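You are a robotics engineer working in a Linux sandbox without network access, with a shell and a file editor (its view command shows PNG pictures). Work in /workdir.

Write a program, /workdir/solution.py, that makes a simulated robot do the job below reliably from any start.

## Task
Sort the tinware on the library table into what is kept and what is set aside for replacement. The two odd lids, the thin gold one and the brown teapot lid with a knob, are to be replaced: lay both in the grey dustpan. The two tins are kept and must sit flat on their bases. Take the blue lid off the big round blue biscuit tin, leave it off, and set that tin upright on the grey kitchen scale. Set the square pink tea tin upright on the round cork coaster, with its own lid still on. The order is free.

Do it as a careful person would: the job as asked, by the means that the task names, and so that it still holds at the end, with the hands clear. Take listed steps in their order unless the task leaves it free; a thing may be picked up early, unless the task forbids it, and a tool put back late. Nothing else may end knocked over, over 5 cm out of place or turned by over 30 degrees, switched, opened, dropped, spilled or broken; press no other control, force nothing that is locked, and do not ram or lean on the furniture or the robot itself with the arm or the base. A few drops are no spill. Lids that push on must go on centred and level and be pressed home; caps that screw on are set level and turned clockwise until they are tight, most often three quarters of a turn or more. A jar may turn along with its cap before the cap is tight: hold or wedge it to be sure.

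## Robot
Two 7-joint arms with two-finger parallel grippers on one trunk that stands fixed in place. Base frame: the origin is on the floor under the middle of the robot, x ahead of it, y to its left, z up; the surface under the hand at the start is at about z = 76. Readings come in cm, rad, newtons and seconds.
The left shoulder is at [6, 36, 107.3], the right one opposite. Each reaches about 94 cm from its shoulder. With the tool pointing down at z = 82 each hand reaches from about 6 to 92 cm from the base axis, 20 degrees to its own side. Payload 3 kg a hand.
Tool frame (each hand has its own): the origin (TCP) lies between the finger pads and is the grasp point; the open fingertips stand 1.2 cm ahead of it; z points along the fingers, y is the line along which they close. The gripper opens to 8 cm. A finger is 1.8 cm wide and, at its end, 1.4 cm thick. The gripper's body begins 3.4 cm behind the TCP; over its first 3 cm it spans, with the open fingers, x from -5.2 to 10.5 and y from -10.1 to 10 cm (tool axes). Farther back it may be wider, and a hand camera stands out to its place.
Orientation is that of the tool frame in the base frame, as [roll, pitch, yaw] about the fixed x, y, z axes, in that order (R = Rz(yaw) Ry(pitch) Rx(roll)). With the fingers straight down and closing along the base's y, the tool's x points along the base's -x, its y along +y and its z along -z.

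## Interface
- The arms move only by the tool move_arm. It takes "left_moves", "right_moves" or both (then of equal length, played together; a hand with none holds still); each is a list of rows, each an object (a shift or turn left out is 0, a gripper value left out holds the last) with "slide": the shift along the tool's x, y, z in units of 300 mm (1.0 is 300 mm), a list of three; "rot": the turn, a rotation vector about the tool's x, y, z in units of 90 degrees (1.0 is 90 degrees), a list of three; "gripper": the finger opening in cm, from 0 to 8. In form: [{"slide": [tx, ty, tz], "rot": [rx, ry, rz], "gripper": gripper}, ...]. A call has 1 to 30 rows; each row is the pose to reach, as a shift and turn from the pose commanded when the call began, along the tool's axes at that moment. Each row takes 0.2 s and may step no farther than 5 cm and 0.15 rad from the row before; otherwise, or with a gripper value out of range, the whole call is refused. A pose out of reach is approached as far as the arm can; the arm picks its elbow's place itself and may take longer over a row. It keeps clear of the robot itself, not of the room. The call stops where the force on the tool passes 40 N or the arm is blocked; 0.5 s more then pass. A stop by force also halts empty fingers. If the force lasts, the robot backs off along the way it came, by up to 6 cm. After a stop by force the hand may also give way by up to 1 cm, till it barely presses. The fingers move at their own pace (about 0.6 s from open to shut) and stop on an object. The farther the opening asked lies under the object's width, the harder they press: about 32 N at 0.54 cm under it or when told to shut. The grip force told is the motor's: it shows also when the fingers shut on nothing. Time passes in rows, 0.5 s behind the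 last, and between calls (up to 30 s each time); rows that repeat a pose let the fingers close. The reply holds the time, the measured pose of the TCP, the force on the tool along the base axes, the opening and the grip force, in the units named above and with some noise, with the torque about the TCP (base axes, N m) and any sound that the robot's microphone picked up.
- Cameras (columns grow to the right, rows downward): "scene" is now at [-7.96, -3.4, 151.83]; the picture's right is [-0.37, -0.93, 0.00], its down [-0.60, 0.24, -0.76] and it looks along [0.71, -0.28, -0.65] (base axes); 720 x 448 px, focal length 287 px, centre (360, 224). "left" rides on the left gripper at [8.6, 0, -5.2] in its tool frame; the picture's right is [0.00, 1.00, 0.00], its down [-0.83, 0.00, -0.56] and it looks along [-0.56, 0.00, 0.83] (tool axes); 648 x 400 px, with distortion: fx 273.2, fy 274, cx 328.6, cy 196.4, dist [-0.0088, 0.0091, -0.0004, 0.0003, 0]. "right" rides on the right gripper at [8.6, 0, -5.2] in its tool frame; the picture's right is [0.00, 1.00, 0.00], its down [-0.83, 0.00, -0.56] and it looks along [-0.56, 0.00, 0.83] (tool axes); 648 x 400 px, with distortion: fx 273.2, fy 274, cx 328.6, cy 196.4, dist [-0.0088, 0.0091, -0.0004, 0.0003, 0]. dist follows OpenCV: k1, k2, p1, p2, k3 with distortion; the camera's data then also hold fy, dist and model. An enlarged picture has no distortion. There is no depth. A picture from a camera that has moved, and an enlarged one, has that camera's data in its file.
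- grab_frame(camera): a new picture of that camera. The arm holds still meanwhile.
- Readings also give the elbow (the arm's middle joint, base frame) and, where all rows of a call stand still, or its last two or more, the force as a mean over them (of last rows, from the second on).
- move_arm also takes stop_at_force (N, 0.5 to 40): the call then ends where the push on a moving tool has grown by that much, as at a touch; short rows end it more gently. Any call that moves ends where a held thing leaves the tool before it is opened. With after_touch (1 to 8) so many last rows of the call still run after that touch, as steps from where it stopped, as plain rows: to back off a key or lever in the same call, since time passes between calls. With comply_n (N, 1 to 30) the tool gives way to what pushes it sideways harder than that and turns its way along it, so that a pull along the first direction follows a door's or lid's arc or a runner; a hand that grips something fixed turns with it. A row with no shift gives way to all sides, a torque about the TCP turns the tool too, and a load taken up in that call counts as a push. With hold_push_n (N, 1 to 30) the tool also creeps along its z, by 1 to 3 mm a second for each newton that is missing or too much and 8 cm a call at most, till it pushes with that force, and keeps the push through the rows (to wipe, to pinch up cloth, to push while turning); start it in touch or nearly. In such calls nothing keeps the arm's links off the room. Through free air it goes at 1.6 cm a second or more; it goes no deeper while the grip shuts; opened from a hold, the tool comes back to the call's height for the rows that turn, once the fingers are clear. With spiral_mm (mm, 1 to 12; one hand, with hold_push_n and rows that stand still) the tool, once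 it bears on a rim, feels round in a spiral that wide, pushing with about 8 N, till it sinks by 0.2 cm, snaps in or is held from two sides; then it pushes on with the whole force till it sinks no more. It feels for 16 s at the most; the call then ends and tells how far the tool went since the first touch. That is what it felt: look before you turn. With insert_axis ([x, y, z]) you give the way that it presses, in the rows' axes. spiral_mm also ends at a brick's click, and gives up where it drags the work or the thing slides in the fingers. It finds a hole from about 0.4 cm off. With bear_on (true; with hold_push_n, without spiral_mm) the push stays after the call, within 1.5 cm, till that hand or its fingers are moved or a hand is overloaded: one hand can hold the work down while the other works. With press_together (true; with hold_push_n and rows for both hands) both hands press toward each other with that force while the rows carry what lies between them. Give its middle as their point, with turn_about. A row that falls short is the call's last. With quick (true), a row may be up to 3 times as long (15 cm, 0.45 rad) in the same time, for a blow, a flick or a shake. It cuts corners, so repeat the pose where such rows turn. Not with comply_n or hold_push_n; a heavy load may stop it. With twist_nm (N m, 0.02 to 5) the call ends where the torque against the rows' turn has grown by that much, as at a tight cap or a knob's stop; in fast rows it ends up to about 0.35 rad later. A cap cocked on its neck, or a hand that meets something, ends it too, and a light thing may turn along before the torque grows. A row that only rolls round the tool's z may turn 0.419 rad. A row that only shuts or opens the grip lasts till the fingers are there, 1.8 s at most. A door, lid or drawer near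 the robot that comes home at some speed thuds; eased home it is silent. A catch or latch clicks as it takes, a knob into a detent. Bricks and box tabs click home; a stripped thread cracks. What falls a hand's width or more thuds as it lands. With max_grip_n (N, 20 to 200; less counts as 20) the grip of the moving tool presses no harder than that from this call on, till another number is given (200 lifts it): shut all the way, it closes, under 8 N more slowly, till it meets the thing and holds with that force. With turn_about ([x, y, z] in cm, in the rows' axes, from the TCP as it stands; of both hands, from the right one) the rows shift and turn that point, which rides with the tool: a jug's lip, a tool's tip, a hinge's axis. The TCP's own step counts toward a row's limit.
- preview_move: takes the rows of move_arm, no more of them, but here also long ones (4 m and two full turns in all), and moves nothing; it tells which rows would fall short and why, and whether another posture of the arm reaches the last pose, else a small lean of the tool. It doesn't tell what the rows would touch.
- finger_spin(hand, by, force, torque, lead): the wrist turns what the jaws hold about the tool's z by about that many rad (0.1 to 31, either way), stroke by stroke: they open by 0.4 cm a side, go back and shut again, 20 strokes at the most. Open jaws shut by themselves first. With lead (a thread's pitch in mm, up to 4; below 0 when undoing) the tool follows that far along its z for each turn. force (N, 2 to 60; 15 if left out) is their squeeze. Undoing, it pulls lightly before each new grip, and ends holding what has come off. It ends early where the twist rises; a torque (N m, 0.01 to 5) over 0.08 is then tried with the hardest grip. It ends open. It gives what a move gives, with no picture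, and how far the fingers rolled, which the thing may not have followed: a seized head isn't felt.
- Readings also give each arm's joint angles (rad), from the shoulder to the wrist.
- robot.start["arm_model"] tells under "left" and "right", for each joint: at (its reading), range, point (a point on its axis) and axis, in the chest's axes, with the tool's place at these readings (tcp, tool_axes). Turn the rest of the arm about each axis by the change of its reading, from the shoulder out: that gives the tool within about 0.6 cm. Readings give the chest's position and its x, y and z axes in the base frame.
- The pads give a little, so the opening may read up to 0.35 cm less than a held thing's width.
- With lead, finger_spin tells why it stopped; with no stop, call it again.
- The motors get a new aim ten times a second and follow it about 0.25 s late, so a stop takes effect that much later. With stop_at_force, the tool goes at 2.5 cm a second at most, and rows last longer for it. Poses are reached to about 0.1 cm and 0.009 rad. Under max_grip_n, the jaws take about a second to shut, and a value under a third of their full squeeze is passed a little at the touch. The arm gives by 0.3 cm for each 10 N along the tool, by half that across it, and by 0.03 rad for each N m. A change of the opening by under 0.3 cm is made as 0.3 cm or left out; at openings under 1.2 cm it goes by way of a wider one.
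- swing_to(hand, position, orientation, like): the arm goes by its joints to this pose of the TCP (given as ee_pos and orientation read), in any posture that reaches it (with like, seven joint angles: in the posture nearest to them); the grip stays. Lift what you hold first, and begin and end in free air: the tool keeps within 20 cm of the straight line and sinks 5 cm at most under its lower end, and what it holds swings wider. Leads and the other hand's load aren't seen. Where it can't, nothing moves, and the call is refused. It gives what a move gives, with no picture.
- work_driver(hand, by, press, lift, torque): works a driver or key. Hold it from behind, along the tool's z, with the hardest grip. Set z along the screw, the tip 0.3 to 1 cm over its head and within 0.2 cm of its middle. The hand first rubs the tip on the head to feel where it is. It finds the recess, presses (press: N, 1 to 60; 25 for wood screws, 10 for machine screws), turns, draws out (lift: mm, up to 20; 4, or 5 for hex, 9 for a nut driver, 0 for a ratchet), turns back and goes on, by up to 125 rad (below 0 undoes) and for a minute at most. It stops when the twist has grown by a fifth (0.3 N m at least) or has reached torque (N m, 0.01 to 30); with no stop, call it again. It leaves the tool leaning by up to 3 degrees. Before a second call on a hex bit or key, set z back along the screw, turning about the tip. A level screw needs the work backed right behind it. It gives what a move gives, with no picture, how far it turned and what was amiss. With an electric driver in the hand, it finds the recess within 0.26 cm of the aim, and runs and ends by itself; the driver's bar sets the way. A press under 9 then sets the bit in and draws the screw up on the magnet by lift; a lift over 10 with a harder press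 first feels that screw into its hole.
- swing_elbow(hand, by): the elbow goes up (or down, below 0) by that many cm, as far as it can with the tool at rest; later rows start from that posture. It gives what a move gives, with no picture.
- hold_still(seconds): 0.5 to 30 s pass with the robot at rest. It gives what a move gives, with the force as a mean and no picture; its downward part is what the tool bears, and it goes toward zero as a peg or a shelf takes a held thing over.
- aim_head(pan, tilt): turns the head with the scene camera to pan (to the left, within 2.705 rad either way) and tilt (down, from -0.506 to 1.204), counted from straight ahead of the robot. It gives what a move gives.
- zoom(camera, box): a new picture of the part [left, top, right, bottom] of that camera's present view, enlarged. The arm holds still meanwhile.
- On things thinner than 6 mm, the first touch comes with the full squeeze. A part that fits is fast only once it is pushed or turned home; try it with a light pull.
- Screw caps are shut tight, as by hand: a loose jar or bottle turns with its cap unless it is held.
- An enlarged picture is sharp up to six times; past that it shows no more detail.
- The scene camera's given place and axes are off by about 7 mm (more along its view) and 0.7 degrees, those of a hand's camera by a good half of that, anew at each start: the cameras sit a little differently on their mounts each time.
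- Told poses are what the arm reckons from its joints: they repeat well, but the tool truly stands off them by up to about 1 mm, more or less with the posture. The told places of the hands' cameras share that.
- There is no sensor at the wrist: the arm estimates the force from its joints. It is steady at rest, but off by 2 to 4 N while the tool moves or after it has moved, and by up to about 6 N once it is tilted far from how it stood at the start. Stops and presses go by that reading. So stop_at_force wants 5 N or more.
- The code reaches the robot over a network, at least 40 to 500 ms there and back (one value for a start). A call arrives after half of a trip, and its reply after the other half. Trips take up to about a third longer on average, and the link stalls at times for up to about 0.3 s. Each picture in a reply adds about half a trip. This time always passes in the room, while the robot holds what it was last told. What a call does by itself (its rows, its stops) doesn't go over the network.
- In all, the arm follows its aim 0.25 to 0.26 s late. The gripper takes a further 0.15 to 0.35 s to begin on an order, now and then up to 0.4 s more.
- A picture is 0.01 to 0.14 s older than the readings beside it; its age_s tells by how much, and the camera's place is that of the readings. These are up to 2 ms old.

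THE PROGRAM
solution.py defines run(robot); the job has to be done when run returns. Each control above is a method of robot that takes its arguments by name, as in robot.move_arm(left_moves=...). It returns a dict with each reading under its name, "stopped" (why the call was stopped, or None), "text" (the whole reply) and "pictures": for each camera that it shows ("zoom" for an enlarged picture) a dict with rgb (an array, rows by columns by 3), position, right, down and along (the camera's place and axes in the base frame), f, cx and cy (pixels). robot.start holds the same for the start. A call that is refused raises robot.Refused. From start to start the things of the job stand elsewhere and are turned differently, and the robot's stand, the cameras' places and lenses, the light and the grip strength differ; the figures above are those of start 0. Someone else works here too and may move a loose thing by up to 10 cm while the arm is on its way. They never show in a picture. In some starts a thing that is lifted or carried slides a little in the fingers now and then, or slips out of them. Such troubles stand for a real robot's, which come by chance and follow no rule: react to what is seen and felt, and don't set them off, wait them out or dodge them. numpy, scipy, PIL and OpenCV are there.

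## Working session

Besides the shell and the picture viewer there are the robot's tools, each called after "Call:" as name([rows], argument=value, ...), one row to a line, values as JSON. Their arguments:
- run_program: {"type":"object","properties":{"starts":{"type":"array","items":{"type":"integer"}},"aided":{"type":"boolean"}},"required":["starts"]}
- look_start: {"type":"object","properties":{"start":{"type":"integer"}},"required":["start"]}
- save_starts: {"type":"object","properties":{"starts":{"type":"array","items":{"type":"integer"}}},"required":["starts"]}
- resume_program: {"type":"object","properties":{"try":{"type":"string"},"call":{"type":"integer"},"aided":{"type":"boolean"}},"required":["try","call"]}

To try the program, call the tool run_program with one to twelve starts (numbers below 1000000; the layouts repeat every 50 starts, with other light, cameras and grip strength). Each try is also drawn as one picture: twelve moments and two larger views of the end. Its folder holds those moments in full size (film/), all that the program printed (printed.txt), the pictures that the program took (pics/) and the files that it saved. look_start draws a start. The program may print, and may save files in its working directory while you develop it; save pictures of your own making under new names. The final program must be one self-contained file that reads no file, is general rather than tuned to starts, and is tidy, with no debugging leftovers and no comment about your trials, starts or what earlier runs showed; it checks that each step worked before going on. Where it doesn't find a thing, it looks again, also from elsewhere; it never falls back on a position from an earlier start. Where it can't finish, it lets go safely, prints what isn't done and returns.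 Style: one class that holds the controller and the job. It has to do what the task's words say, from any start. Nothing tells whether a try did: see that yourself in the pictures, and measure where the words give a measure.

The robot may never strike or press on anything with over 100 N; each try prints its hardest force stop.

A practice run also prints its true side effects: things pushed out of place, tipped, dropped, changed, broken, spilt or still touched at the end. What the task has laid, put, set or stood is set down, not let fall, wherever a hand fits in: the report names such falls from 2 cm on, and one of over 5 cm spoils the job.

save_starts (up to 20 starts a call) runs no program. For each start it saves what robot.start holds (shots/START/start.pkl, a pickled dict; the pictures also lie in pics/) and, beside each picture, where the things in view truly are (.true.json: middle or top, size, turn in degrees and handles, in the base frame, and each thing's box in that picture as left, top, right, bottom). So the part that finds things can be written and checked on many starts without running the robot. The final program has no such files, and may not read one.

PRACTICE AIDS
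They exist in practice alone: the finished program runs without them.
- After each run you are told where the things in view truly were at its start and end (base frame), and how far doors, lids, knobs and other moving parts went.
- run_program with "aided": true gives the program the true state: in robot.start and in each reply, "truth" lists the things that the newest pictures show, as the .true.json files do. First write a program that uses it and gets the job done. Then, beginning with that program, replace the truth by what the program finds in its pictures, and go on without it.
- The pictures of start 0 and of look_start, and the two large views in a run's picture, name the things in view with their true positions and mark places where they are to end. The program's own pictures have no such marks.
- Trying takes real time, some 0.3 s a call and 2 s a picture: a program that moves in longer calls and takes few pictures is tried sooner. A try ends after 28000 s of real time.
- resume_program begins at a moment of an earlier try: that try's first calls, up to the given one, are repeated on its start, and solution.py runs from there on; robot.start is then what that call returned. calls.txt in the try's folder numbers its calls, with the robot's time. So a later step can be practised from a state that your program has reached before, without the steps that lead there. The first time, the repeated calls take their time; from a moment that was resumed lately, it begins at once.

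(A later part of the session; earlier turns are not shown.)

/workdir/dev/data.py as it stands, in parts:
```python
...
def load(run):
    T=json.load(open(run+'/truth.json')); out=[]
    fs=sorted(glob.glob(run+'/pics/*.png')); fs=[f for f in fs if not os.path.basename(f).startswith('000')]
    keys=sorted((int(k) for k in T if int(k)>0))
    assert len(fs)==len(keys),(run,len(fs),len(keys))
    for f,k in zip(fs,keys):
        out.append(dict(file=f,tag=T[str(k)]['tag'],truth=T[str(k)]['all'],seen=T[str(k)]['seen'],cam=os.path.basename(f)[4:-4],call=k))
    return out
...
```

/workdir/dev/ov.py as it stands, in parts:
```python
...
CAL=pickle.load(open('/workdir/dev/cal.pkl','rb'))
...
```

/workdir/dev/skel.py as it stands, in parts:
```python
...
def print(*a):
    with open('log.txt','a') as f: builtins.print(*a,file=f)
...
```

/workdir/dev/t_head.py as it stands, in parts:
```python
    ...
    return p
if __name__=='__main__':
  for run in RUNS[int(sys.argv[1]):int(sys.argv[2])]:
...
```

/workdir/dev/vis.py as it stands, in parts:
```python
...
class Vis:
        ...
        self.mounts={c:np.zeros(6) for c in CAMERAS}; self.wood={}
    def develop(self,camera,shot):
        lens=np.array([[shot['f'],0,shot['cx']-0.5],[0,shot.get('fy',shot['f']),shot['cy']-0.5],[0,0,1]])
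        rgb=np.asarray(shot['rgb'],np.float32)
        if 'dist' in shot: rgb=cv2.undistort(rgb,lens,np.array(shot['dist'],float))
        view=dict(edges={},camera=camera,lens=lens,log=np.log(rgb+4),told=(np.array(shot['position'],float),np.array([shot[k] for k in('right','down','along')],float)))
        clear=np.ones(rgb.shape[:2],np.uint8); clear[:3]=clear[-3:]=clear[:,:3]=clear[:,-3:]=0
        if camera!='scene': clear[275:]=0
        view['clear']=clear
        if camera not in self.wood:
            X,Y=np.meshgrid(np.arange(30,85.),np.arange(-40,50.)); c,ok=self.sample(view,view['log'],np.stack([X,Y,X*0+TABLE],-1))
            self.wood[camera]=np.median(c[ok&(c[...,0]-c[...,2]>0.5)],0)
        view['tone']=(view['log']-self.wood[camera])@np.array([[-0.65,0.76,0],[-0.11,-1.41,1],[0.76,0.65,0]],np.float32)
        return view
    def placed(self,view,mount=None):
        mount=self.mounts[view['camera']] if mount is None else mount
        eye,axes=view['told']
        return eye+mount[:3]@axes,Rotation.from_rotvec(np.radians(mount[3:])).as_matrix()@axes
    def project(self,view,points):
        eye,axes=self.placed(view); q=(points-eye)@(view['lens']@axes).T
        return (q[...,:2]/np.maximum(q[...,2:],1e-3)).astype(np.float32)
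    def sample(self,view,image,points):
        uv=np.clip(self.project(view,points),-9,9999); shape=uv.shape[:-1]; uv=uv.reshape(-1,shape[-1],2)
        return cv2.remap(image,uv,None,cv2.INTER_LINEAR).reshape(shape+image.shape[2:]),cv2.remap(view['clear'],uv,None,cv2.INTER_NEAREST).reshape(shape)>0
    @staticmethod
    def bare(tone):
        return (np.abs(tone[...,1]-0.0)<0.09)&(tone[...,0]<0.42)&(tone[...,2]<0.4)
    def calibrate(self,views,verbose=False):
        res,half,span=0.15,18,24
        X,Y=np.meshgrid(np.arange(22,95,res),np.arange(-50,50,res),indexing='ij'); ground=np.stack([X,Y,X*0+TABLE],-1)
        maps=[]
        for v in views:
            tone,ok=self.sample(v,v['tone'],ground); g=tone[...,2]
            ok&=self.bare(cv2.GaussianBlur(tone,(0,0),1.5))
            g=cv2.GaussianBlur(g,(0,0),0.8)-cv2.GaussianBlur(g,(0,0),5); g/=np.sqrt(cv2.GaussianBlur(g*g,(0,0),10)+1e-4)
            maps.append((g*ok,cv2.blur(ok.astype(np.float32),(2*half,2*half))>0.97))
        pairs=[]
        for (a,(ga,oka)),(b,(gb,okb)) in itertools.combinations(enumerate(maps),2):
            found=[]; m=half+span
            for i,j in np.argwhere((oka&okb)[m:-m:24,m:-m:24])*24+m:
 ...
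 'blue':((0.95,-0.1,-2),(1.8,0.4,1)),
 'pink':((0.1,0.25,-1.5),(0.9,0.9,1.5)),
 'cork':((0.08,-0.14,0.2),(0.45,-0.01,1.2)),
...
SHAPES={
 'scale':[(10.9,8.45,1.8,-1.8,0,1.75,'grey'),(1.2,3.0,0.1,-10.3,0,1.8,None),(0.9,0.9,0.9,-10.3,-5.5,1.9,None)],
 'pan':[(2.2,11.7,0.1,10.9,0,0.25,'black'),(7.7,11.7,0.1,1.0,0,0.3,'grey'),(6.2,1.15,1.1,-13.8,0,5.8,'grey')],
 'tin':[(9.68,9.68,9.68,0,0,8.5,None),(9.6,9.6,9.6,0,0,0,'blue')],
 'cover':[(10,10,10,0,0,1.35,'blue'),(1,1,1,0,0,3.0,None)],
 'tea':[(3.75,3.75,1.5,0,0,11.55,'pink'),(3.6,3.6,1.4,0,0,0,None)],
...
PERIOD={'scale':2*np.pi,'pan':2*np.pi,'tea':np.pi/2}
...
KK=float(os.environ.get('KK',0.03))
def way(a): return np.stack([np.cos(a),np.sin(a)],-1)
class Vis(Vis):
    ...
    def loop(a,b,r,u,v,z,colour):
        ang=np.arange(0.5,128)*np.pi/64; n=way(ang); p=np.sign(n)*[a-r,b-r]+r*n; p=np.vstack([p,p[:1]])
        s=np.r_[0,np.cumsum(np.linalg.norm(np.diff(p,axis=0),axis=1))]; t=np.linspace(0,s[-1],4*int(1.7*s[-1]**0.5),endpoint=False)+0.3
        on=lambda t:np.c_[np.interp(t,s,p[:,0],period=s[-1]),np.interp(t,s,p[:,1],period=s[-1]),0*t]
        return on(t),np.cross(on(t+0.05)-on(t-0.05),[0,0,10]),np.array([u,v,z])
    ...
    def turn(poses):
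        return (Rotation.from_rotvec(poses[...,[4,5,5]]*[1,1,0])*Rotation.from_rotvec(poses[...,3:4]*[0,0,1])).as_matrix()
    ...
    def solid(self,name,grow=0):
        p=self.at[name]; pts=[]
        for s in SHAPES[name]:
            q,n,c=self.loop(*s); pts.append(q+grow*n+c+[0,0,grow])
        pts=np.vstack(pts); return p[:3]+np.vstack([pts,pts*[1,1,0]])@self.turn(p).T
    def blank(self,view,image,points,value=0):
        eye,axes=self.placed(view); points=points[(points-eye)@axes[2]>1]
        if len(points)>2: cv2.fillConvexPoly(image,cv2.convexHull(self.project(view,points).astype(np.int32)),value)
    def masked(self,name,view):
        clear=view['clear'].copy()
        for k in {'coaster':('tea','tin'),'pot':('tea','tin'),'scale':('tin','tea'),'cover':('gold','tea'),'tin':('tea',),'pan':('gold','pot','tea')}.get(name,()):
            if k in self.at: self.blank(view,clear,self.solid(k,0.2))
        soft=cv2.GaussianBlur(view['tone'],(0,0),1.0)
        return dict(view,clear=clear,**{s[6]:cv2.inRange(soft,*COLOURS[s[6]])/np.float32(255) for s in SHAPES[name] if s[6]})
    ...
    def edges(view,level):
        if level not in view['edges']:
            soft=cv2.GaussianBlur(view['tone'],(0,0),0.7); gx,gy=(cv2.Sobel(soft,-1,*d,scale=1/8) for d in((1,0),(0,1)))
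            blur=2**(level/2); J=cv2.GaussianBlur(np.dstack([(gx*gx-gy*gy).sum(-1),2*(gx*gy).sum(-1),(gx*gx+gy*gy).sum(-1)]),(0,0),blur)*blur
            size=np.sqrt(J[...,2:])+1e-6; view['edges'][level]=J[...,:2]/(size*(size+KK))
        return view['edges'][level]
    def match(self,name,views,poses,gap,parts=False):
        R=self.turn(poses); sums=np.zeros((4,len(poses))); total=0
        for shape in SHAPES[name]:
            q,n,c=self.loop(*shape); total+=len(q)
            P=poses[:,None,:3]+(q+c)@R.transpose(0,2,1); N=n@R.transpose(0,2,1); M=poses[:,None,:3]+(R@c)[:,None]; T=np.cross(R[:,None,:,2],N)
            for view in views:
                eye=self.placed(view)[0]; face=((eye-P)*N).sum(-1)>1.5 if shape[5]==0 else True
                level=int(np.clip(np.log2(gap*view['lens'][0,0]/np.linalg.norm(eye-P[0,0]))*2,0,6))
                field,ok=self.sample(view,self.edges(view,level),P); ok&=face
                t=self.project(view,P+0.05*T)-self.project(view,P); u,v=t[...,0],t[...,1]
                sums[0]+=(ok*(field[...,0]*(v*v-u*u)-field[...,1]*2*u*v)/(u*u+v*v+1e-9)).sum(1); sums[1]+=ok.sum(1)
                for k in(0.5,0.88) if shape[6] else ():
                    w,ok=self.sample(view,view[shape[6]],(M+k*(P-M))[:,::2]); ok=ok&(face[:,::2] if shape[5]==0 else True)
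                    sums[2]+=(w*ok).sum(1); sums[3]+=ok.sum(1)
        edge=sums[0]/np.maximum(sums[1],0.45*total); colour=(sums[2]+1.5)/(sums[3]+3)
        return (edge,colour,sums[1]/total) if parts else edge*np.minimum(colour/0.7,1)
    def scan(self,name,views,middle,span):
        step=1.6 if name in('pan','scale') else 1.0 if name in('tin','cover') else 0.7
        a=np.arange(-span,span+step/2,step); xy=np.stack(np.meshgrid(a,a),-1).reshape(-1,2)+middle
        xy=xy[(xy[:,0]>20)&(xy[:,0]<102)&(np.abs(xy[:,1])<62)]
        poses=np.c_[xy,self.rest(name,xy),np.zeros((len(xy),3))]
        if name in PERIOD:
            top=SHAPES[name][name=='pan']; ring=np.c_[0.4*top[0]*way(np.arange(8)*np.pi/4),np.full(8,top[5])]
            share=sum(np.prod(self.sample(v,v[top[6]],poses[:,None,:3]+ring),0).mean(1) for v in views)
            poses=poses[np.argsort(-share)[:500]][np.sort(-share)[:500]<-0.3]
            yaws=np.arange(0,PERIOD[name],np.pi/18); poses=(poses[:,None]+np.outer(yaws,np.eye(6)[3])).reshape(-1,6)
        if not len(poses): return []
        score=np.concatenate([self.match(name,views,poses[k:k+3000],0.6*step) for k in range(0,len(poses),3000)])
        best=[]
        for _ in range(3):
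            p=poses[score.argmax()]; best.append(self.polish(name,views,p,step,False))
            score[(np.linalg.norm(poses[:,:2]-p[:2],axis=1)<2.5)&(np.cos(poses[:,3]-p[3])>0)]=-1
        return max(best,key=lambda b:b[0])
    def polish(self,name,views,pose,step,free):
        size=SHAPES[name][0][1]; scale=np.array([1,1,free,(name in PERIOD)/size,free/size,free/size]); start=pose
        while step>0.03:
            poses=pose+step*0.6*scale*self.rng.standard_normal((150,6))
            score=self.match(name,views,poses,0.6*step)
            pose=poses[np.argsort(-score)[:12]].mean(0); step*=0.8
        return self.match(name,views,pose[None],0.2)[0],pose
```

View /workdir/dev/m1.png

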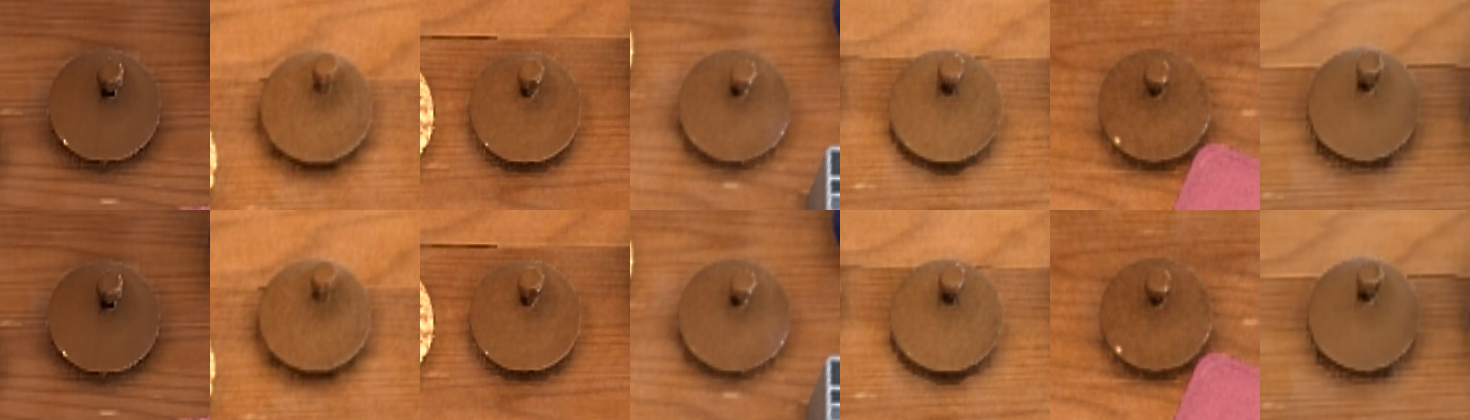

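```bash
cd /workdir/dev && python3 - <<'E'
s=open('vis.py').read()
old=s[s.index("    def match(self"):s.index("    def scan(self")]
s=s.replace(old,"""    def match(self,name,views,poses,gap,parts=False):
        R=self.turn(poses).transpose(0,2,1); fit=count=hits=probes=0
        for shape in SHAPES[name]:
            q,n,c=self.loop(*shape); M=poses[:,None,:3]+c[None]@R; P=M+q@R; N=n@R; T=np.cross([0,0,0.05],n)@R
            edge=seen=facing=0
            for view in views:
                eye=self.placed(view)[0]; face=(((eye-P)*N).sum(-1)>1.5)|(shape[5]>0)
                level=int(np.clip(np.log2(gap*view['lens'][0,0]/np.linalg.norm(eye-P[0,0]))*2,0,6))
                field,ok=self.sample(view,self.edges(view,level),P); ok&=face
                u,v=np.moveaxis(self.project(view,P+T)-self.project(view,P),-1,0)
                edge+=ok*(field[...,0]*(v*v-u*u)-field[...,1]*2*u*v)/(u*u+v*v+1e-9); seen+=ok; facing|=face
                for k in(0.5,0.88) if shape[6] else ():
                    w,ok=self.sample(view,view[shape[6]],(M+k*(P-M))[:,::2]); ok&=face[:,::2]
                    hits+=(w*ok).sum(1); probes+=ok.sum(1)
            fit+=(facing*np.where(seen,edge/np.maximum(seen,1),0.15)).sum(1); count+=facing.sum(1)
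        edge=fit/count; colour=(hits+1.5)/(probes+3)
        return (edge,colour) if parts else edge*np.minimum(colour/0.7,1)
""").replace("self.solid(k,0.2)","self.solid(k,0.4)")
s=s.replace("        if camera!='scene': clear[275:]=0\n        view['clear']=clear\n","""        view['clear']=clear
        if camera!='scene':
            eye,axes=view['told']; R=axes.T@np.array([[0,1,0],[-0.83,0,-0.56],[-0.56,0,0.83]]); tcp=eye-R@[8.6,0,-5.2]
            for side in(-1,1):
                pts=np.array([[x,side*(width/2+y),z] for x in(-1.2,1.2) for y,z in((-0.25,1.5),(1.7,1.5),(-0.25,-1.2),(1.0,-3.4),(5.6,-3.4))])
                self.blank(view,clear,tcp+pts@R.T)
            clear[-12:]=0
""").replace("def develop(self,camera,shot)","def develop(self,camera,shot,width=8.0)")
open('vis.py','w').write(s)
E
cat > t_mask.py <<'E'
from t_head import *
def width(tag):
    a,k=(tag.split('_')+[''])[:2]
    if a in('hover','near','after','entry'): return dict(pot=5,gold=2.4,cover=5,tin=3.2,tea=8)[k]
    if a in('held0','held1','carry','over'): return dict(pot=1.9,gold=0,cover=2,tin=.3,tea=7.4)[k]
    return None
def hv(run,d):
    V=Vis(); V.mounts,V.wood=CAL[run]; return V,V.develop(d['cam'],pic(d['file']),width(d['tag']) or 0 if width(d['tag']) is not None else 8)
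if __name__=='__main__':
    ims=[]
    for r,tag in((6,'near_tea'),(6,'held1_gold'),(7,'held1_tin'),(11,'over_tin'),(3,'over_tea'),(5,'held1_pot'),(5,'held1_cover'),(8,'over_gold'),(9,'held0_tin')):
        run=RUNS[r]; d=[d for d in load(run) if d['tag']==tag][0]; V,v=hv(run,d); im=cv2.imread(d['file'])
        c,_=cv2.findContours(v['clear'],cv2.RETR_LIST,cv2.CHAIN_APPROX_NONE); cv2.drawContours(im,c,-1,(0,255,0),1); cv2.putText(im,tag,(5,20),0,.6,(0,255,255)); ims.append(im)
    cv2.imwrite('m1.png',cv2.resize(np.vstack([np.hstack(ims[i:i+3]) for i in(0,3,6)]),None,fx=.75,fy=.75,interpolation=cv2.INTER_AREA))
E
python3 t_mask.py; export OMP_NUM_THREADS=1 OPENBLAS_NUM_THREADS=1 KK=0.02; (python3 t_head.py 0 7 > o1.txt 2>&1 &  python3 t_head.py 7 14 > o2.txt 2>&1; wait); cat o1.txt o2.txt | sed 's/ | /|/g; s/|scale.*!!//' | grep -o -E "start[0-9]+|(pot|coaster) [0-9.]+ [0-9.!]+|[a-z]+ [0-9.]+ [-0-9./]+!!" | tr '\n' ' '
```

```text
start0 pot 0.66 0.1 coaster 0.81 0.1 start0 gold 0.18 89.4!! pot 0.41 66.7!! coaster 0.34 0.4 pan 0.35 1.9/-2!! start1 pot 0.59 0.2 coaster 0.85 0.2 start1 pot 0.89 0.1 coaster 0.43 0.2 start2 pot 0.62 0.2 coaster 0.87 0.2 start2 pot 0.86 0.2 coaster 0.44 0.4 start4 pot 0.56 0.2 coaster 0.87 0.1 start4 pot 0.87 0.1 coaster 0.45 0.2 start5 pot 0.53 0.1 coaster 0.86 0.1 start5 pot 0.88 0.3 coaster 0.43 0.5 start6 pot 0.67 0.1 coaster 0.66 0.1 start6 pot 0.88 0.1 coaster 0.45 0.2 start10 pot 0.68 0.0 coaster 0.88 0.1 start10 pot 0.87 0.3 coaster 0.46 0.3 start11 pot 0.67 0.2 coaster 0.89 0.1 start11 pot 0.90 0.2 coaster 0.48 0.4 start13 pot 0.58 0.1 coaster 0.65 0.1 start13 gold 0.24 45.2!! pot 0.36 89.6!! coaster 0.51 0.3 pan 0.25 18.9/131!! start14 pot 0.64 0.1 coaster 0.86 0.1 start14 pot 0.83 0.3 coaster 0.42 0.3 pan 0.32 5.3/89!! start15 pot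 0.57 0.1 coaster 0.86 0.1 start15 pot 0.86 0.1 coaster 0.41 0.2 pan 0.36 8.3/-1!! start7 pot 0.61 0.1 coaster 0.87 0.1 start7 pot 0.42 37.3!! coaster 0.26 0.3 pan 0.26 21.5/156!! start8 pot 0.61 0.0 coaster 0.87 0.1 start8 pot 0.88 0.1 coaster 0.51 0.4 start9 pot 0.67 0.0 coaster 0.63 0.1 start9 pot 0.88 0.2 coaster 0.47 0.2 
```

View /workdir/dev/m1.png

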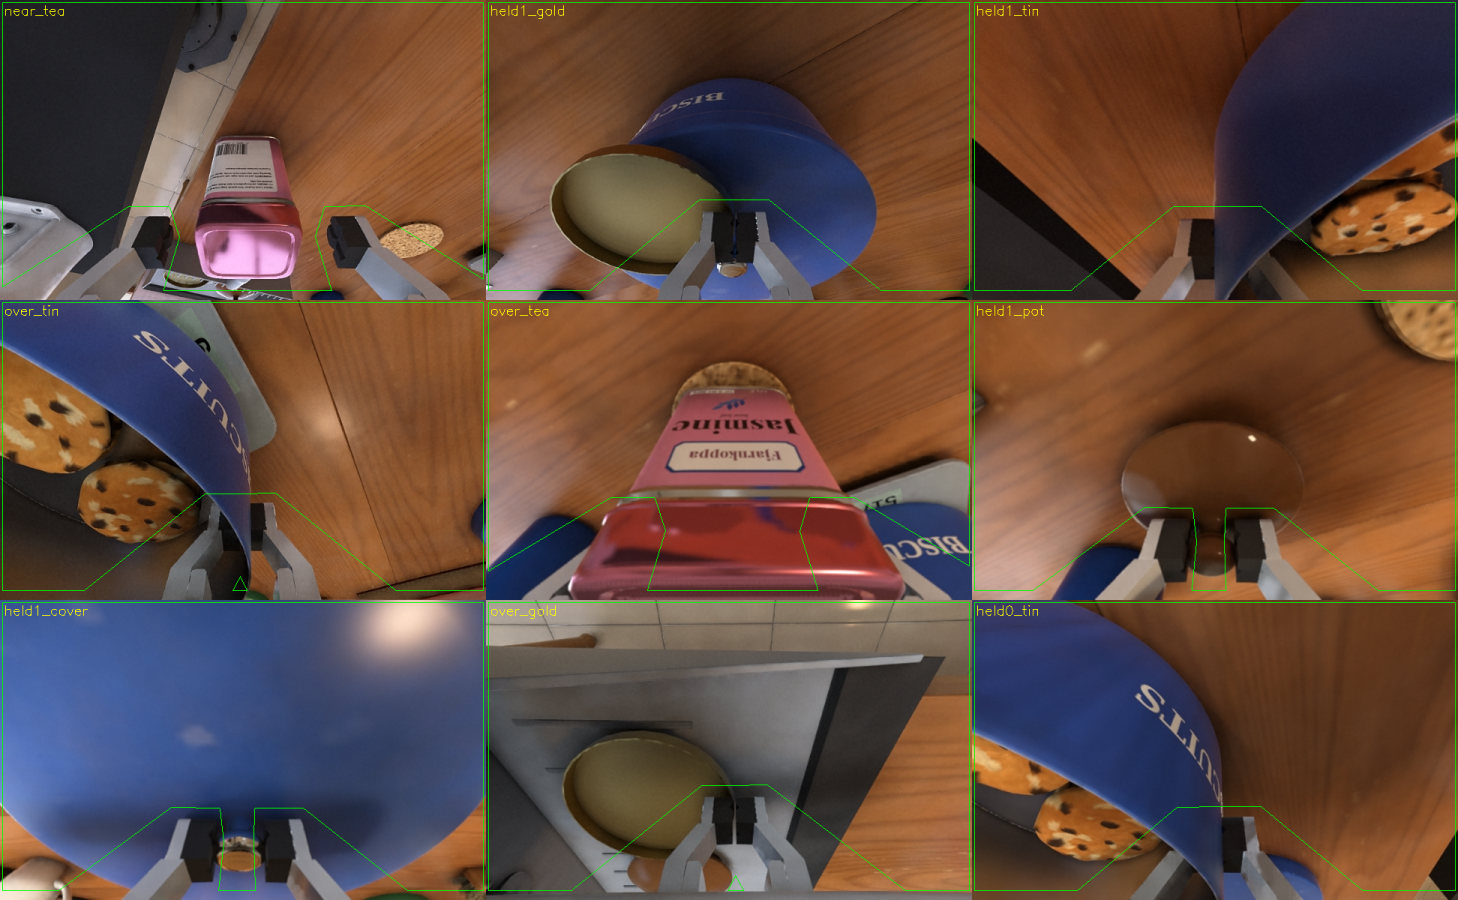

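```bash
cd /workdir/dev && sed -i 's/(5.6,-3.4)/(4.0,-3.4)/' vis.py && cat > t_hand.py <<'E'
from t_mask import *
import collections
E=collections.defaultdict(list); rng=np.random.default_rng(1)
for run in RUNS[int(sys.argv[1])::2]:
    D=load(run); last=None
    for d in D:
        a,k=(d['tag'].split('_')+[''])[:2]
        if a not in('hover','near','dest','after') or k=='None': continue
        V,v=hv(run,d); T=d['truth']; V.at={n:tp(T,n) for n in SHAPES if n in T}; t=V.at[k].copy()
        if k=='gold' and t[2]>80: t[2]+=0.2
        vs=[V.masked(k,v)]
        def rec(tag,r):
            if not len(r): E[tag].append([0,99,99,99,99,99]); return
            s,p=r; e=p-t; per=PERIOD.get(k,1); ey=(e[3]+per/2)%per-per/2 if k in PERIOD else 0
            E[tag].append([s,np.hypot(*e[:2]),e[2],np.degrees(ey),np.degrees(np.hypot(*p[4:]))])
            if np.hypot(*e[:2])>0.6: print('  bad',run[-7:],tag,np.round(E[tag][-1],2),d['file'][-13:])
        r=V.scan(k,vs,t[:2]+rng.uniform(-3,3,2),12); rec(k+' '+a,r)
        if a=='near':
            both=[last,vs[0]]; rec(k+' both',V.polish(k,both,r[1],0.4,False)); rec(k+' free',V.polish(k,both,r[1],0.5,True))
        last=vs[0]
pickle.dump(dict(E),open('e%s.pkl'%sys.argv[1],'wb'))
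E
cat > t_sum.py <<'E'
import pickle,numpy as np
A,B=(pickle.load(open('e%d.pkl'%i,'rb')) for i in(0,1))
for k in sorted(set(A)|set(B)):
    e=np.array(A.get(k,[])+B.get(k,[])); print('%-14s n%2d score min %.2f med %.2f | xy med %.2f max %.2f | z med %.2f max %.2f | yaw max %.1f | tilt med %.1f max %.1f'%(k,len(e),e[:,0].min(),np.median(e[:,0]),np.median(e[:,1]),e[:,1].max(),np.median(e[:,2]),np.abs(e[:,2]).max(),np.abs(e[:,3]).max(),np.median(e[:,4]),e[:,4].max()))
E
export OMP_NUM_THREADS=1 OPENBLAS_NUM_THREADS=1 KK=0.02; (python3 t_hand.py 0 > o1.txt 2>&1 &  python3 t_hand.py 1 > o2.txt 2>&1; wait); cat o1.txt o2.txt; python3 t_sum.py
```

```text
  bad _start0 tin hover [0.23 3.86 0.05 0.   0.  ] /120_left.png
  bad _start0 tin near [0.21 0.65 0.05 0.   0.  ] /122_left.png
  bad _start2 tin hover [0.23 5.98 0.05 0.   0.  ] /121_left.png
  bad _start2 tin after [0.22 7.24 0.05 0.   0.  ] /140_left.png
  bad _start2 tea hover [  0.14   9.57   0.05 -32.52   0.  ] /147_left.png
  bad _start5 tin hover [0.23 3.35 0.05 0.   0.  ] /142_left.png
  bad _start5 tin near [0.19 9.69 0.05 0.   0.  ] /144_left.png
  bad _start5 tin both [ 0.11 10.06  0.05  0.    0.  ] /144_left.png
  bad _start5 tin free [0.13 9.67 0.17 0.   3.45] /144_left.png
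  bad start10 tin hover [0.24 5.17 0.05 0.   0.  ] /119_left.png
  bad start10 tin after [0.23 7.34 0.05 0.   0.  ] /139_left.png
  bad start13 tin hover [0.27 3.41 0.05 0.   0.  ] /121_left.png
  bad start13 tin after [0.25 4.4  0.05 0.   0.  ] /141_left.png
  bad start15 tin hover [0.25 2.5  0.05 0.   0.  ] /117_left.png
  bad _start8 tin hover [0.25 1.73 0.05 0.   0.  ] /117_left.png
  bad _start1 tin hover [0.26 1.15 0.05 0.   0.  ] /117_left.png
  bad _start1 tin near [0.26 0.62 0.05 0.   0.  ] /119_left.png
  bad _start1 tin after [0.28 0.69 0.05 0.   0.  ] /137_left.png
  bad _start4 tin hover [0.29 1.38 0.05 0.   0.  ] /118_left.png
  bad _start6 tin hover [0.23 2.64 0.05 0.   0.  ] /116_left.png
  bad start11 tin hover [0.21 5.34 0.05 0.   0.  ] /119_left.png
  bad start11 tin after [0.28 1.16 0.05 0.   0.  ] /138_left.png
  bad _start7 tin near [0.21 0.7  0.05 0.   0.  ] /121_left.png
  bad _start9 cover hover [ 0.2  14.57 -7.1   0.    0.  ] /121_left.png
  bad _start9 tin hover [0.21 5.06 0.05 0.   0.  ] /149_left.png
  bad _start9 tin after [0.21 2.05 0.05 0.   0.  ] /168_left.png
coaster dest   n14 score min 0.85 med 0.86 | xy med 0.07 max 0.12 | z med 0.00 max 0.00 | yaw max 0.0 | tilt med 0.0 max 0.0
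cover after    n14 score min 0.79 med 0.81 | xy med 0.09 max 0.15 | z med 0.00 max 0.00 | yaw max 0.0 | tilt med 0.0 max 0.0
cover both     n14 score min 0.71 med 0.80 | xy med 0.07 max 0.15 | z med 0.00 max 0.00 | yaw max 0.0 | tilt med 0.0 max 0.0
cover free     n14 score min 0.72 med 0.80 | xy med 0.05 max 0.16 | z med -0.02 max 0.13 | yaw max 0.0 | tilt med 0.3 max 0.8
cover hover    n14 score min 0.20 med 0.81 | xy med 0.09 max 14.57 | z med 0.00 max 7.10 | yaw max 0.0 | tilt med 0.0 max 0.0
cover near     n14 score min 0.65 med 0.69 | xy med 0.07 max 0.15 | z med 0.00 max 0.00 | yaw max 0.0 | tilt med 0.0 max 0.0
gold after     n15 score min 0.48 med 0.89 | xy med 0.14 max 0.23 | z med -0.05 max 0.05 | yaw max 0.0 | tilt med 0.0 max 0.0
gold both      n15 score min 0.84 med 0.91 | xy med 0.20 max 0.25 | z med -0.15 max 0.15 | yaw max 0.0 | tilt med 0.0 max 0.0
gold free      n15 score min 0.85 med 0.91 | xy med 0.08 max 0.15 | z med -0.47 max 0.58 | yaw max 0.0 | tilt med 4.2 max 5.0
gold hover     n15 score min 0.85 med 0.91 | xy med 0.15 max 0.21 | z med -0.15 max 0.15 | yaw max 0.0 | tilt med 0.0 max 0.0
gold near      n15 score min 0.67 med 0.79 | xy med 0.23 max 0.51 | z med -0.15 max 0.15 | yaw max 0.0 | tilt med 0.0 max 0.0
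pan dest       n31 score min 0.57 med 0.66 | xy med 0.12 max 0.28 | z med 0.00 max 0.00 | yaw max 1.3 | tilt med 0.0 max 0.0
pot after      n16 score min 0.39 med 0.90 | xy med 0.08 max 0.34 | z med -0.05 max 0.05 | yaw max 0.0 | tilt med 0.0 max 0.0
pot both       n16 score min 0.41 med 0.57 | xy med 0.07 max 0.12 | z med 0.00 max 0.00 | yaw max 0.0 | tilt med 0.0 max 0.0
pot free       n16 score min 0.41 med 0.58 | xy med 0.11 max 0.24 | z med -0.03 max 0.32 | yaw max 0.0 | tilt med 2.4 max 5.3
pot hover      n16 score min 0.40 med 0.50 | xy med 0.07 max 0.26 | z med 0.00 max 0.00 | yaw max 0.0 | tilt med 0.0 max 0.0
pot near       n16 score min 0.41 med 0.64 | xy med 0.08 max 0.14 | z med 0.00 max 0.00 | yaw max 0.0 | tilt med 0.0 max 0.0
scale dest     n14 score min 0.68 med 0.84 | xy med 0.09 max 0.15 | z med 0.00 max 0.00 | yaw max 0.6 | tilt med 0.0 max 0.0
tea after      n14 score min 0.74 med 0.80 | xy med 0.10 max 0.18 | z med 0.05 max 0.05 | yaw max 2.7 | tilt med 0.0 max 0.0
tea both       n14 score min 0.80 med 0.82 | xy med 0.12 max 0.19 | z med 0.05 max 0.05 | yaw max 1.8 | tilt med 0.0 max 0.0
tea free       n14 score min 0.81 med 0.83 | xy med 0.15 max 0.33 | z med 0.00 max 0.21 | yaw max 1.4 | tilt med 0.7 max 1.5
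tea hover      n14 score min 0.14 med 0.85 | xy med 0.10 max 9.57 | z med 0.05 max 0.05 | yaw max 32.5 | tilt med 0.0 max 0.0
tea near       n14 score min 0.58 med 0.80 | xy med 0.13 max 0.41 | z med 0.05 max 0.05 | yaw max 1.8 | tilt med 0.0 max 0.0
tin after      n14 score min 0.21 med 0.36 | xy med 0.50 max 7.34 | z med 0.05 max 0.05 | yaw max 0.0 | tilt med 0.0 max 0.0
tin both       n14 score min 0.11 med 0.27 | xy med 0.20 max 10.06 | z med 0.05 max 0.05 | yaw max 0.0 | tilt med 0.0 max 0.0
tin free       n14 score min 0.13 med 0.45 | xy med 0.21 max 9.67 | z med -0.09 max 0.39 | yaw max 0.0 | tilt med 2.1 max 6.6
tin hover      n14 score min 0.21 med 0.24 | xy med 3.00 max 5.98 | z med 0.05 max 0.05 | yaw max 0.0 | tilt med 0.0 max 0.0
tin near       n14 score min 0.19 med 0.28 | xy med 0.24 max 9.69 | z med 0.05 max 0.05 | yaw max 0.0 | tilt med 0.0 max 0.0
```

```bash
cd /workdir/dev && python3 - <<'E'
s=open('vis.py').read()
s=s.replace("""                for k in(0.5,0.88) if shape[6] else ():
                    w,ok=self.sample(view,view[shape[6]],(M+k*(P-M))[:,::2]); ok&=face[:,::2]
""","""                for k in(0.5,0.88) if shape[6] else ():
                    w,ok=self.sample(view,view[shape[6]],(M+k*(P-M) if shape[5] else P+[0,0,4*k])[:,::2]); ok&=face[:,::2]
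""").replace("(((eye-P)*N).sum(-1)>1.5)","(((eye-P)*N).sum(-1)>3)").replace("(hits+1.5)/(probes+3)","(hits+2)/(probes+3)")
open('vis.py','w').write(s)
E
cat > t_false.py <<'E'
from t_mask import *
import collections
F=collections.defaultdict(list); rng=np.random.default_rng(1)
for run in RUNS[int(sys.argv[1])::2]:
    for d in load(run):
        a,k=(d['tag'].split('_')+[''])[:2]
        if a not in('hover','dest','after'): continue
        V,v=hv(run,d); T=d['truth']; V.at={n:tp(T,n) for n in SHAPES if n in T}
        eye,ax=V.placed(v); mid=(eye+ax[2]*(76-eye[2])/ax[2,2])[:2]
        if a=='hover' and k=='pot': print('pot parts',np.ravel(V.match(k,[V.masked(k,v)],V.at[k][None],0.2,True)),np.ravel(V.match(k,[V.masked(k,v)],V.at[k][None],0.1,True)))
        for n in rng.choice(list(SHAPES),3,replace=False):
            if np.abs(V.at[n][:2]-mid).max()<19: continue
            r=V.scan(n,[V.masked(n,v)],mid,14)
            if len(r) and np.linalg.norm(r[1][:2]-V.at[n][:2])>3: F[str(n)].append((round(float(r[0]),2),run[-2:],d['tag']))
for n in F: print(n,len(F[n]),sorted(F[n])[-3:])
E
export OMP_NUM_THREADS=1 OPENBLAS_NUM_THREADS=1 KK=0.02; (python3 t_hand.py 0 > o1.txt 2>&1 &  python3 t_hand.py 1 > o2.txt 2>&1; wait); cat o1.txt o2.txt; python3 t_sum.py | grep tin;  (python3 t_false.py 0 > o1.txt 2>&1 &  python3 t_false.py 1 > o2.txt 2>&1; wait); cat o1.txt o2.txt
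```

```text
  bad _start0 tin hover [0.51 0.71 0.05 0.   0.  ] /120_left.png
  bad _start2 tin after [0.37 0.78 0.05 0.   0.  ] /140_left.png
  bad _start2 tea hover [  0.14   9.31   0.05 -41.83   0.  ] /147_left.png
  bad _start7 tin hover [0.42 0.91 0.05 0.   0.  ] /119_left.png
  bad _start9 cover hover [0.2  2.54 0.   0.   0.  ] /121_left.png
  bad _start9 tin hover [0.51 0.79 0.05 0.   0.  ] /149_left.png
tin after      n14 score min 0.37 med 0.67 | xy med 0.16 max 0.78 | z med 0.05 max 0.05 | yaw max 0.0 | tilt med 0.0 max 0.0
tin both       n14 score min 0.26 med 0.63 | xy med 0.18 max 0.43 | z med 0.05 max 0.05 | yaw max 0.0 | tilt med 0.0 max 0.0
tin free       n14 score min 0.61 med 0.71 | xy med 0.09 max 0.28 | z med -0.10 max 0.27 | yaw max 0.0 | tilt med 1.4 max 3.0
tin hover      n14 score min 0.42 med 0.64 | xy med 0.32 max 0.91 | z med 0.05 max 0.05 | yaw max 0.0 | tilt med 0.0 max 0.0
tin near       n14 score min 0.33 med 0.41 | xy med 0.24 max 0.52 | z med 0.05 max 0.05 | yaw max 0.0 | tilt med 0.0 max 0.0
pot parts [0.57 0.94] [0.55 0.94]
pot parts [0.42 0.96] [0.42 0.96]
pot parts [0.53 0.94] [0.51 0.94]
pot parts [0.52 0.94] [0.48 0.94]
pot parts [0.49 0.91] [0.46 0.91]
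pot parts [0.47 0.97] [0.45 0.97]
pot parts [0.53 0.94] [0.51 0.94]
pot parts [0.39 0.97] [0.39 0.97]
cover 35 [(0.18, 't5', 'after_tea'), (0.23, 't0', 'dest_coaster'), (0.24, 't2', 'after_pot')]
tin 28 [(0.3, 't0', 'after_pot'), (0.31, 't8', 'after_pot'), (0.32, '15', 'after_gold')]
pot 22 [(0.37, 't2', 'after_tea'), (0.39, '10', 'after_tea'), (0.4, 't8', 'after_tea')]
gold 39 [(0.22, 't0', 'hover_tin'), (0.26, 't2', 'hover_tin'), (0.28, 't0', 'after_pot')]
scale 16 [(0.53, 't2', 'hover_cover'), (0.53, 't8', 'hover_cover'), (0.54, '13', 'hover_cover')]
coaster 39 [(0.25, 't0', 'hover_tea'), (0.26, 't5', 'after_cover'), (0.29, '10', 'hover_tin')]
pan 20 [(0.26, '10', 'dest_scale'), (0.26, '15', 'dest_scale'), (0.26, 't8', 'dest_scale')]
tea 5 [(0.39, '10', 'dest_None'), (0.44, '13', 'dest_None'), (0.45, '13', 'after_cover')]
pot parts [0.45 0.94] [0.43 0.94]
pot parts [0.5  0.94] [0.45 0.94]
pot parts [0.55 0.97] [0.53 0.97]
pot parts [0.48 0.94] [0.48 0.94]
pot parts [0.44 0.94] [0.42 0.94]
pot parts [0.53 0.92] [0.49 0.92]
pot parts [0.49 0.94] [0.48 0.94]
pot parts [0.4  0.94] [0.39 0.94]
cover 34 [(0.22, 't9', 'after_tea'), (0.23, 't4', 'after_tea'), (0.24, 't1', 'dest_coaster')]
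tin 27 [(0.31, 't4', 'after_pot'), (0.32, 't1', 'after_pot'), (0.33, '11', 'after_gold')]
pot 24 [(0.37, 't1', 'after_tea'), (0.38, 't4', 'after_tea'), (0.42, 't9', 'after_tin')]
gold 40 [(0.22, 't9', 'dest_pan'), (0.24, '11', 'hover_tin'), (0.24, 't6', 'after_tin')]
coaster 39 [(0.25, '14', 'hover_tin'), (0.25, 't1', 'hover_gold'), (0.27, '11', 'hover_tin')]
pan 16 [(0.25, 't4', 'dest_scale'), (0.26, 't7', 'dest_scale'), (0.27, 't9', 'dest_scale')]
scale 18 [(0.49, 't9', 'dest_pan'), (0.54, '14', 'hover_cover'), (0.55, 't4', 'hover_cover')]
tea 8 [(0.33, 't6', 'dest_None'), (0.34, '14', 'after_cover'), (0.37, 't7', 'after_cover')]
```

```bash
cd /workdir/dev && python3 - <<'E'
s=open('vis.py').read()
s=s.replace("(9.68,9.68,9.68,0,0,8.5,None)","(9.68,9.68,9.68,0,0,8.4,None)").replace("'pink':((0.1,0.25,-1.5)","'pink':((0.1,0.35,-1.5)")
old=s[s.index("    @staticmethod\n    def edges"):s.index("    def match(self")]
s=s.replace(old,"""    @staticmethod
    def edges(view,level):
        if level not in view['edges']:
            soft=cv2.GaussianBlur(view['tone'],(0,0),S0)*np.float32([CW,CW,1]); gx,gy=(cv2.Sobel(soft,-1,*d,scale=1/8) for d in((1,0),(0,1)))
            blur=2**(level/2); J=cv2.GaussianBlur(np.dstack([(gx*gx-gy*gy).sum(-1),2*(gx*gy).sum(-1),(gx*gx+gy*gy).sum(-1)]),(0,0),blur)*blur
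            view['edges'][level]=J/(np.sqrt(J[...,2:])+1e-6)
        return view['edges'][level]
""").replace("poses,gap,parts=False)","poses,gap,parts=False,faint=KK)").replace("/(u*u+v*v+1e-9); seen","/((u*u+v*v+1e-9)*(field[...,2]+faint)); seen")
s=s.replace("def way(a)","S0=float(os.environ.get('S0',0.7)); CW=float(os.environ.get('CW',1)); K2=float(os.environ.get('K2',0.06)); G2=float(os.environ.get('G2',0.4))\ndef way(a)")
old=s[s.index("        while step>0.03"):s.index("        return self.match(name,views,pose[None],0.2)")]
s=s.replace(old,"""        while step>0.03:
            poses=pose+step*0.7*scale*self.rng.standard_normal((200,6))
            score=self.match(name,views,poses,G2*step,faint=KK if step>0.25 else K2)
            pose=poses[np.argsort(-score)[:12]].mean(0); step*=0.8
""").replace("pose[None],0.2)[0]","pose[None],0.15)[0]")
open('vis.py','w').write(s)
s=open('t_hand.py').read()
s=s.replace("or k=='None'","or k not in sys.argv[2].split(',')").replace("np.degrees(np.hypot(*p[4:]))])","np.degrees(np.hypot(*p[4:])),abs(e[:3]@V.placed(v)[1][0])])").replace("[0,99,99,99,99,99]","[0,99,99,99,99,99]")
s=s.replace("        V,v=hv(run,d); T=","        if (run[-2:],k) in(('t2','tea'),('t9','cover')) and a=='hover': a='skip'\n        V,v=hv(run,d); T=").replace("r=V.scan(k,vs,t[:2]+rng.uniform(-3,3,2),12); rec(k+' '+a,r)","r=V.scan(k,vs,t[:2]+rng.uniform(-3,3,2),12); a=='skip' or rec(k+' '+a,r)")
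open('t_hand.py','w').write(s)
s=open('t_sum.py').read()
s=s.replace("max %.1f'%","max %.1f | lat max %.2f'%").replace("e[:,4].max()))","e[:,4].max(),e[:,5].max()))")
open('t_sum.py','w').write(s)
E
export OMP_NUM_THREADS=1 OPENBLAS_NUM_THREADS=1; t(){ echo "== $*"; (env $* python3 t_hand.py 0 tin,tea,pot > o1.txt 2>&1 &  env $* python3 t_hand.py 1 tin,tea,pot > o2.txt 2>&1; wait); cat o1.txt o2.txt;  python3 t_sum.py | grep -v after; }; t KK=0.02; t KK=0.012 S0=1.0 CW=1.5 K2=0.1
```

```text
== KK=0.02
  bad _start0 tin hover [0.47 0.71 0.05 0.   0.   0.41] /120_left.png
  bad _start2 tin after [0.3  0.78 0.05 0.   0.   0.4 ] /140_left.png
  bad _start7 tin hover [0.39 0.92 0.05 0.   0.   0.47] /119_left.png
  bad _start9 tin hover [0.32 1.14 0.05 0.   0.   0.69] /149_left.png
pot both       n16 score min 0.43 med 0.58 | xy med 0.06 max 0.11 | z med 0.00 max 0.00 | yaw max 0.0 | tilt med 0.0 max 0.0 | lat max 0.09
pot free       n16 score min 0.43 med 0.58 | xy med 0.08 max 0.23 | z med -0.05 max 0.39 | yaw max 0.0 | tilt med 1.8 max 4.3 | lat max 0.17
pot hover      n16 score min 0.41 med 0.50 | xy med 0.06 max 0.26 | z med 0.00 max 0.00 | yaw max 0.0 | tilt med 0.0 max 0.0 | lat max 0.26
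pot near       n16 score min 0.43 med 0.65 | xy med 0.07 max 0.13 | z med 0.00 max 0.00 | yaw max 0.0 | tilt med 0.0 max 0.0 | lat max 0.10
tea both       n14 score min 0.80 med 0.82 | xy med 0.10 max 0.13 | z med 0.05 max 0.05 | yaw max 1.5 | tilt med 0.0 max 0.0 | lat max 0.09
tea free       n14 score min 0.81 med 0.83 | xy med 0.15 max 0.32 | z med -0.00 max 0.19 | yaw max 0.8 | tilt med 0.9 max 1.8 | lat max 0.31
tea hover      n13 score min 0.83 med 0.86 | xy med 0.09 max 0.13 | z med 0.05 max 0.05 | yaw max 1.9 | tilt med 0.0 max 0.0 | lat max 0.08
tea near       n14 score min 0.59 med 0.80 | xy med 0.14 max 0.35 | z med 0.05 max 0.05 | yaw max 1.7 | tilt med 0.0 max 0.0 | lat max 0.15
tin both       n14 score min 0.26 med 0.61 | xy med 0.13 max 0.44 | z med 0.05 max 0.05 | yaw max 0.0 | tilt med 0.0 max 0.0 | lat max 0.32
tin free       n14 score min 0.61 med 0.70 | xy med 0.13 max 0.30 | z med 0.02 max 0.38 | yaw max 0.0 | tilt med 1.4 max 3.4 | lat max 0.26
tin hover      n14 score min 0.32 med 0.61 | xy med 0.32 max 1.14 | z med 0.05 max 0.05 | yaw max 0.0 | tilt med 0.0 max 0.0 | lat max 0.69
tin near       n14 score min 0.35 med 0.41 | xy med 0.17 max 0.32 | z med 0.05 max 0.05 | yaw max 0.0 | tilt med 0.0 max 0.0 | lat max 0.23
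== KK=0.012 S0=1.0 CW=1.5 K2=0.1
  bad _start0 tin hover [0.53 0.71 0.05 0.   0.   0.4 ] /120_left.png
  bad _start2 tin after [0.37 0.77 0.05 0.   0.   0.42] /140_left.png
  bad _start7 tin hover [0.47 0.92 0.05 0.   0.   0.47] /119_left.png
  bad _start9 tin hover [0.48 0.79 0.05 0.   0.   0.47] /149_left.png
  bad _start9 tin near [0.3  0.75 0.05 0.   0.   0.33] /151_left.png
  bad _start9 tin both [0.46 0.79 0.05 0.   0.   0.46] /151_left.png
pot both       n16 score min 0.46 med 0.63 | xy med 0.07 max 0.11 | z med 0.00 max 0.00 | yaw max 0.0 | tilt med 0.0 max 0.0 | lat max 0.10
pot free       n16 score min 0.46 med 0.65 | xy med 0.10 max 0.23 | z med -0.05 max 0.41 | yaw max 0.0 | tilt med 2.1 max 5.0 | lat max 0.18
pot hover      n16 score min 0.44 med 0.56 | xy med 0.07 max 0.26 | z med 0.00 max 0.00 | yaw max 0.0 | tilt med 0.0 max 0.0 | lat max 0.26
pot near       n16 score min 0.49 med 0.71 | xy med 0.07 max 0.13 | z med 0.00 max 0.00 | yaw max 0.0 | tilt med 0.0 max 0.0 | lat max 0.09
tea both       n14 score min 0.86 med 0.87 | xy med 0.11 max 0.15 | z med 0.05 max 0.05 | yaw max 1.3 | tilt med 0.0 max 0.0 | lat max 0.09
tea free       n14 score min 0.86 med 0.89 | xy med 0.17 max 0.36 | z med -0.01 max 0.20 | yaw max 1.6 | tilt med 1.0 max 1.8 | lat max 0.36
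tea hover      n13 score min 0.89 med 0.91 | xy med 0.10 max 0.14 | z med 0.05 max 0.05 | yaw max 1.4 | tilt med 0.0 max 0.0 | lat max 0.08
tea near       n14 score min 0.64 med 0.85 | xy med 0.14 max 0.34 | z med 0.05 max 0.05 | yaw max 2.0 | tilt med 0.0 max 0.0 | lat max 0.15
tin both       n14 score min 0.39 med 0.66 | xy med 0.15 max 0.79 | z med 0.05 max 0.05 | yaw max 0.0 | tilt med 0.0 max 0.0 | lat max 0.46
tin free       n14 score min 0.65 med 0.75 | xy med 0.11 max 0.33 | z med 0.05 max 0.40 | yaw max 0.0 | tilt med 1.1 max 3.0 | lat max 0.31
tin hover      n14 score min 0.47 med 0.67 | xy med 0.24 max 0.92 | z med 0.05 max 0.05 | yaw max 0.0 | tilt med 0.0 max 0.0 | lat max 0.47
tin near       n14 score min 0.30 med 0.43 | xy med 0.17 max 0.75 | z med 0.05 max 0.05 | yaw max 0.0 | tilt med 0.0 max 0.0 | lat max 0.33
```

```bash
cd /workdir/dev && cat > t_show.py <<'E'
from t_mask import *
def draw(V,v,im,k,p,col):
    R=V.turn(p)
    for s in SHAPES[k]:
        q,n,c=V.loop(*s); P=p[:3]+(q+c)@R.T; face=(((V.placed(v)[0]-P)*(n@R.T)).sum(-1)>3)|(s[5]>0)
        for u in V.project(v,P[face]):
            if np.abs(u).max()<2000: cv2.circle(im,tuple(int(x) for x in np.round(u)),1,col,-1)
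if __name__=='__main__':
  ims=[]
  for r,tag in eval(sys.argv[1]):
    run=[x for x in RUNS if x.endswith('start%d'%r)][0]; d=[d for d in load(run) if d['tag']==tag][0]; V,v=hv(run,d); T=d['truth']; k=tag.split('_')[1]
    V.at={n:tp(T,n) for n in SHAPES if n in T}; t=V.at[k]; vs=[V.masked(k,v)]; s,p=V.scan(k,vs,t[:2],12); im=cv2.imread(d['file'])
    print(r,tag,s,p-t,np.ravel(V.match(k,vs,p[None],0.15,True)),np.ravel(V.match(k,vs,t[None],0.15,True)),T[k]['tilt'],T[k]['centre'],k in [x['name'].split()[-1] for x in d['seen']])
    draw(V,v,im,k,t,(0,255,0)); draw(V,v,im,k,p,(0,0,255)); ims.append(im)
  cv2.imwrite('m1.png',np.vstack([np.hstack(ims[i:i+2]) for i in range(0,len(ims),2)]))
E
KK=0.012 S0=1.0 CW=1.5 K2=0.1 python3 t_show.py "[(0,'hover_tin'),(9,'near_tin'),(7,'hover_tin'),(8,'hover_pot')]"
```

```text
0 hover_tin 0.5301975782656071 [-0.64 -0.31  0.05  1.57  0.    0.  ] [0.56 0.67] [0.81 0.22] 0 [52.0, 20.0, 80.2] True
9 near_tin 0.3008371704966768 [-0.15  0.73  0.05  1.57  0.    0.  ] [0.32 0.67] [0.48 0.33] 0 [52.0, 14.9, 80.2] True
7 hover_tin 0.46971096813357427 [-0.81 -0.44  0.05  1.57  0.    0.  ] [0.49 0.67] [0.84 0.22] 0 [57.0, 10.1, 80.2] True
8 hover_pot 0.4805087117711082 [ 0.   -0.02  0.   -1.68  0.    0.  ] [0.48 0.97] [0.44 0.97] 0 [68.1, -12.3, 78.0] False
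```

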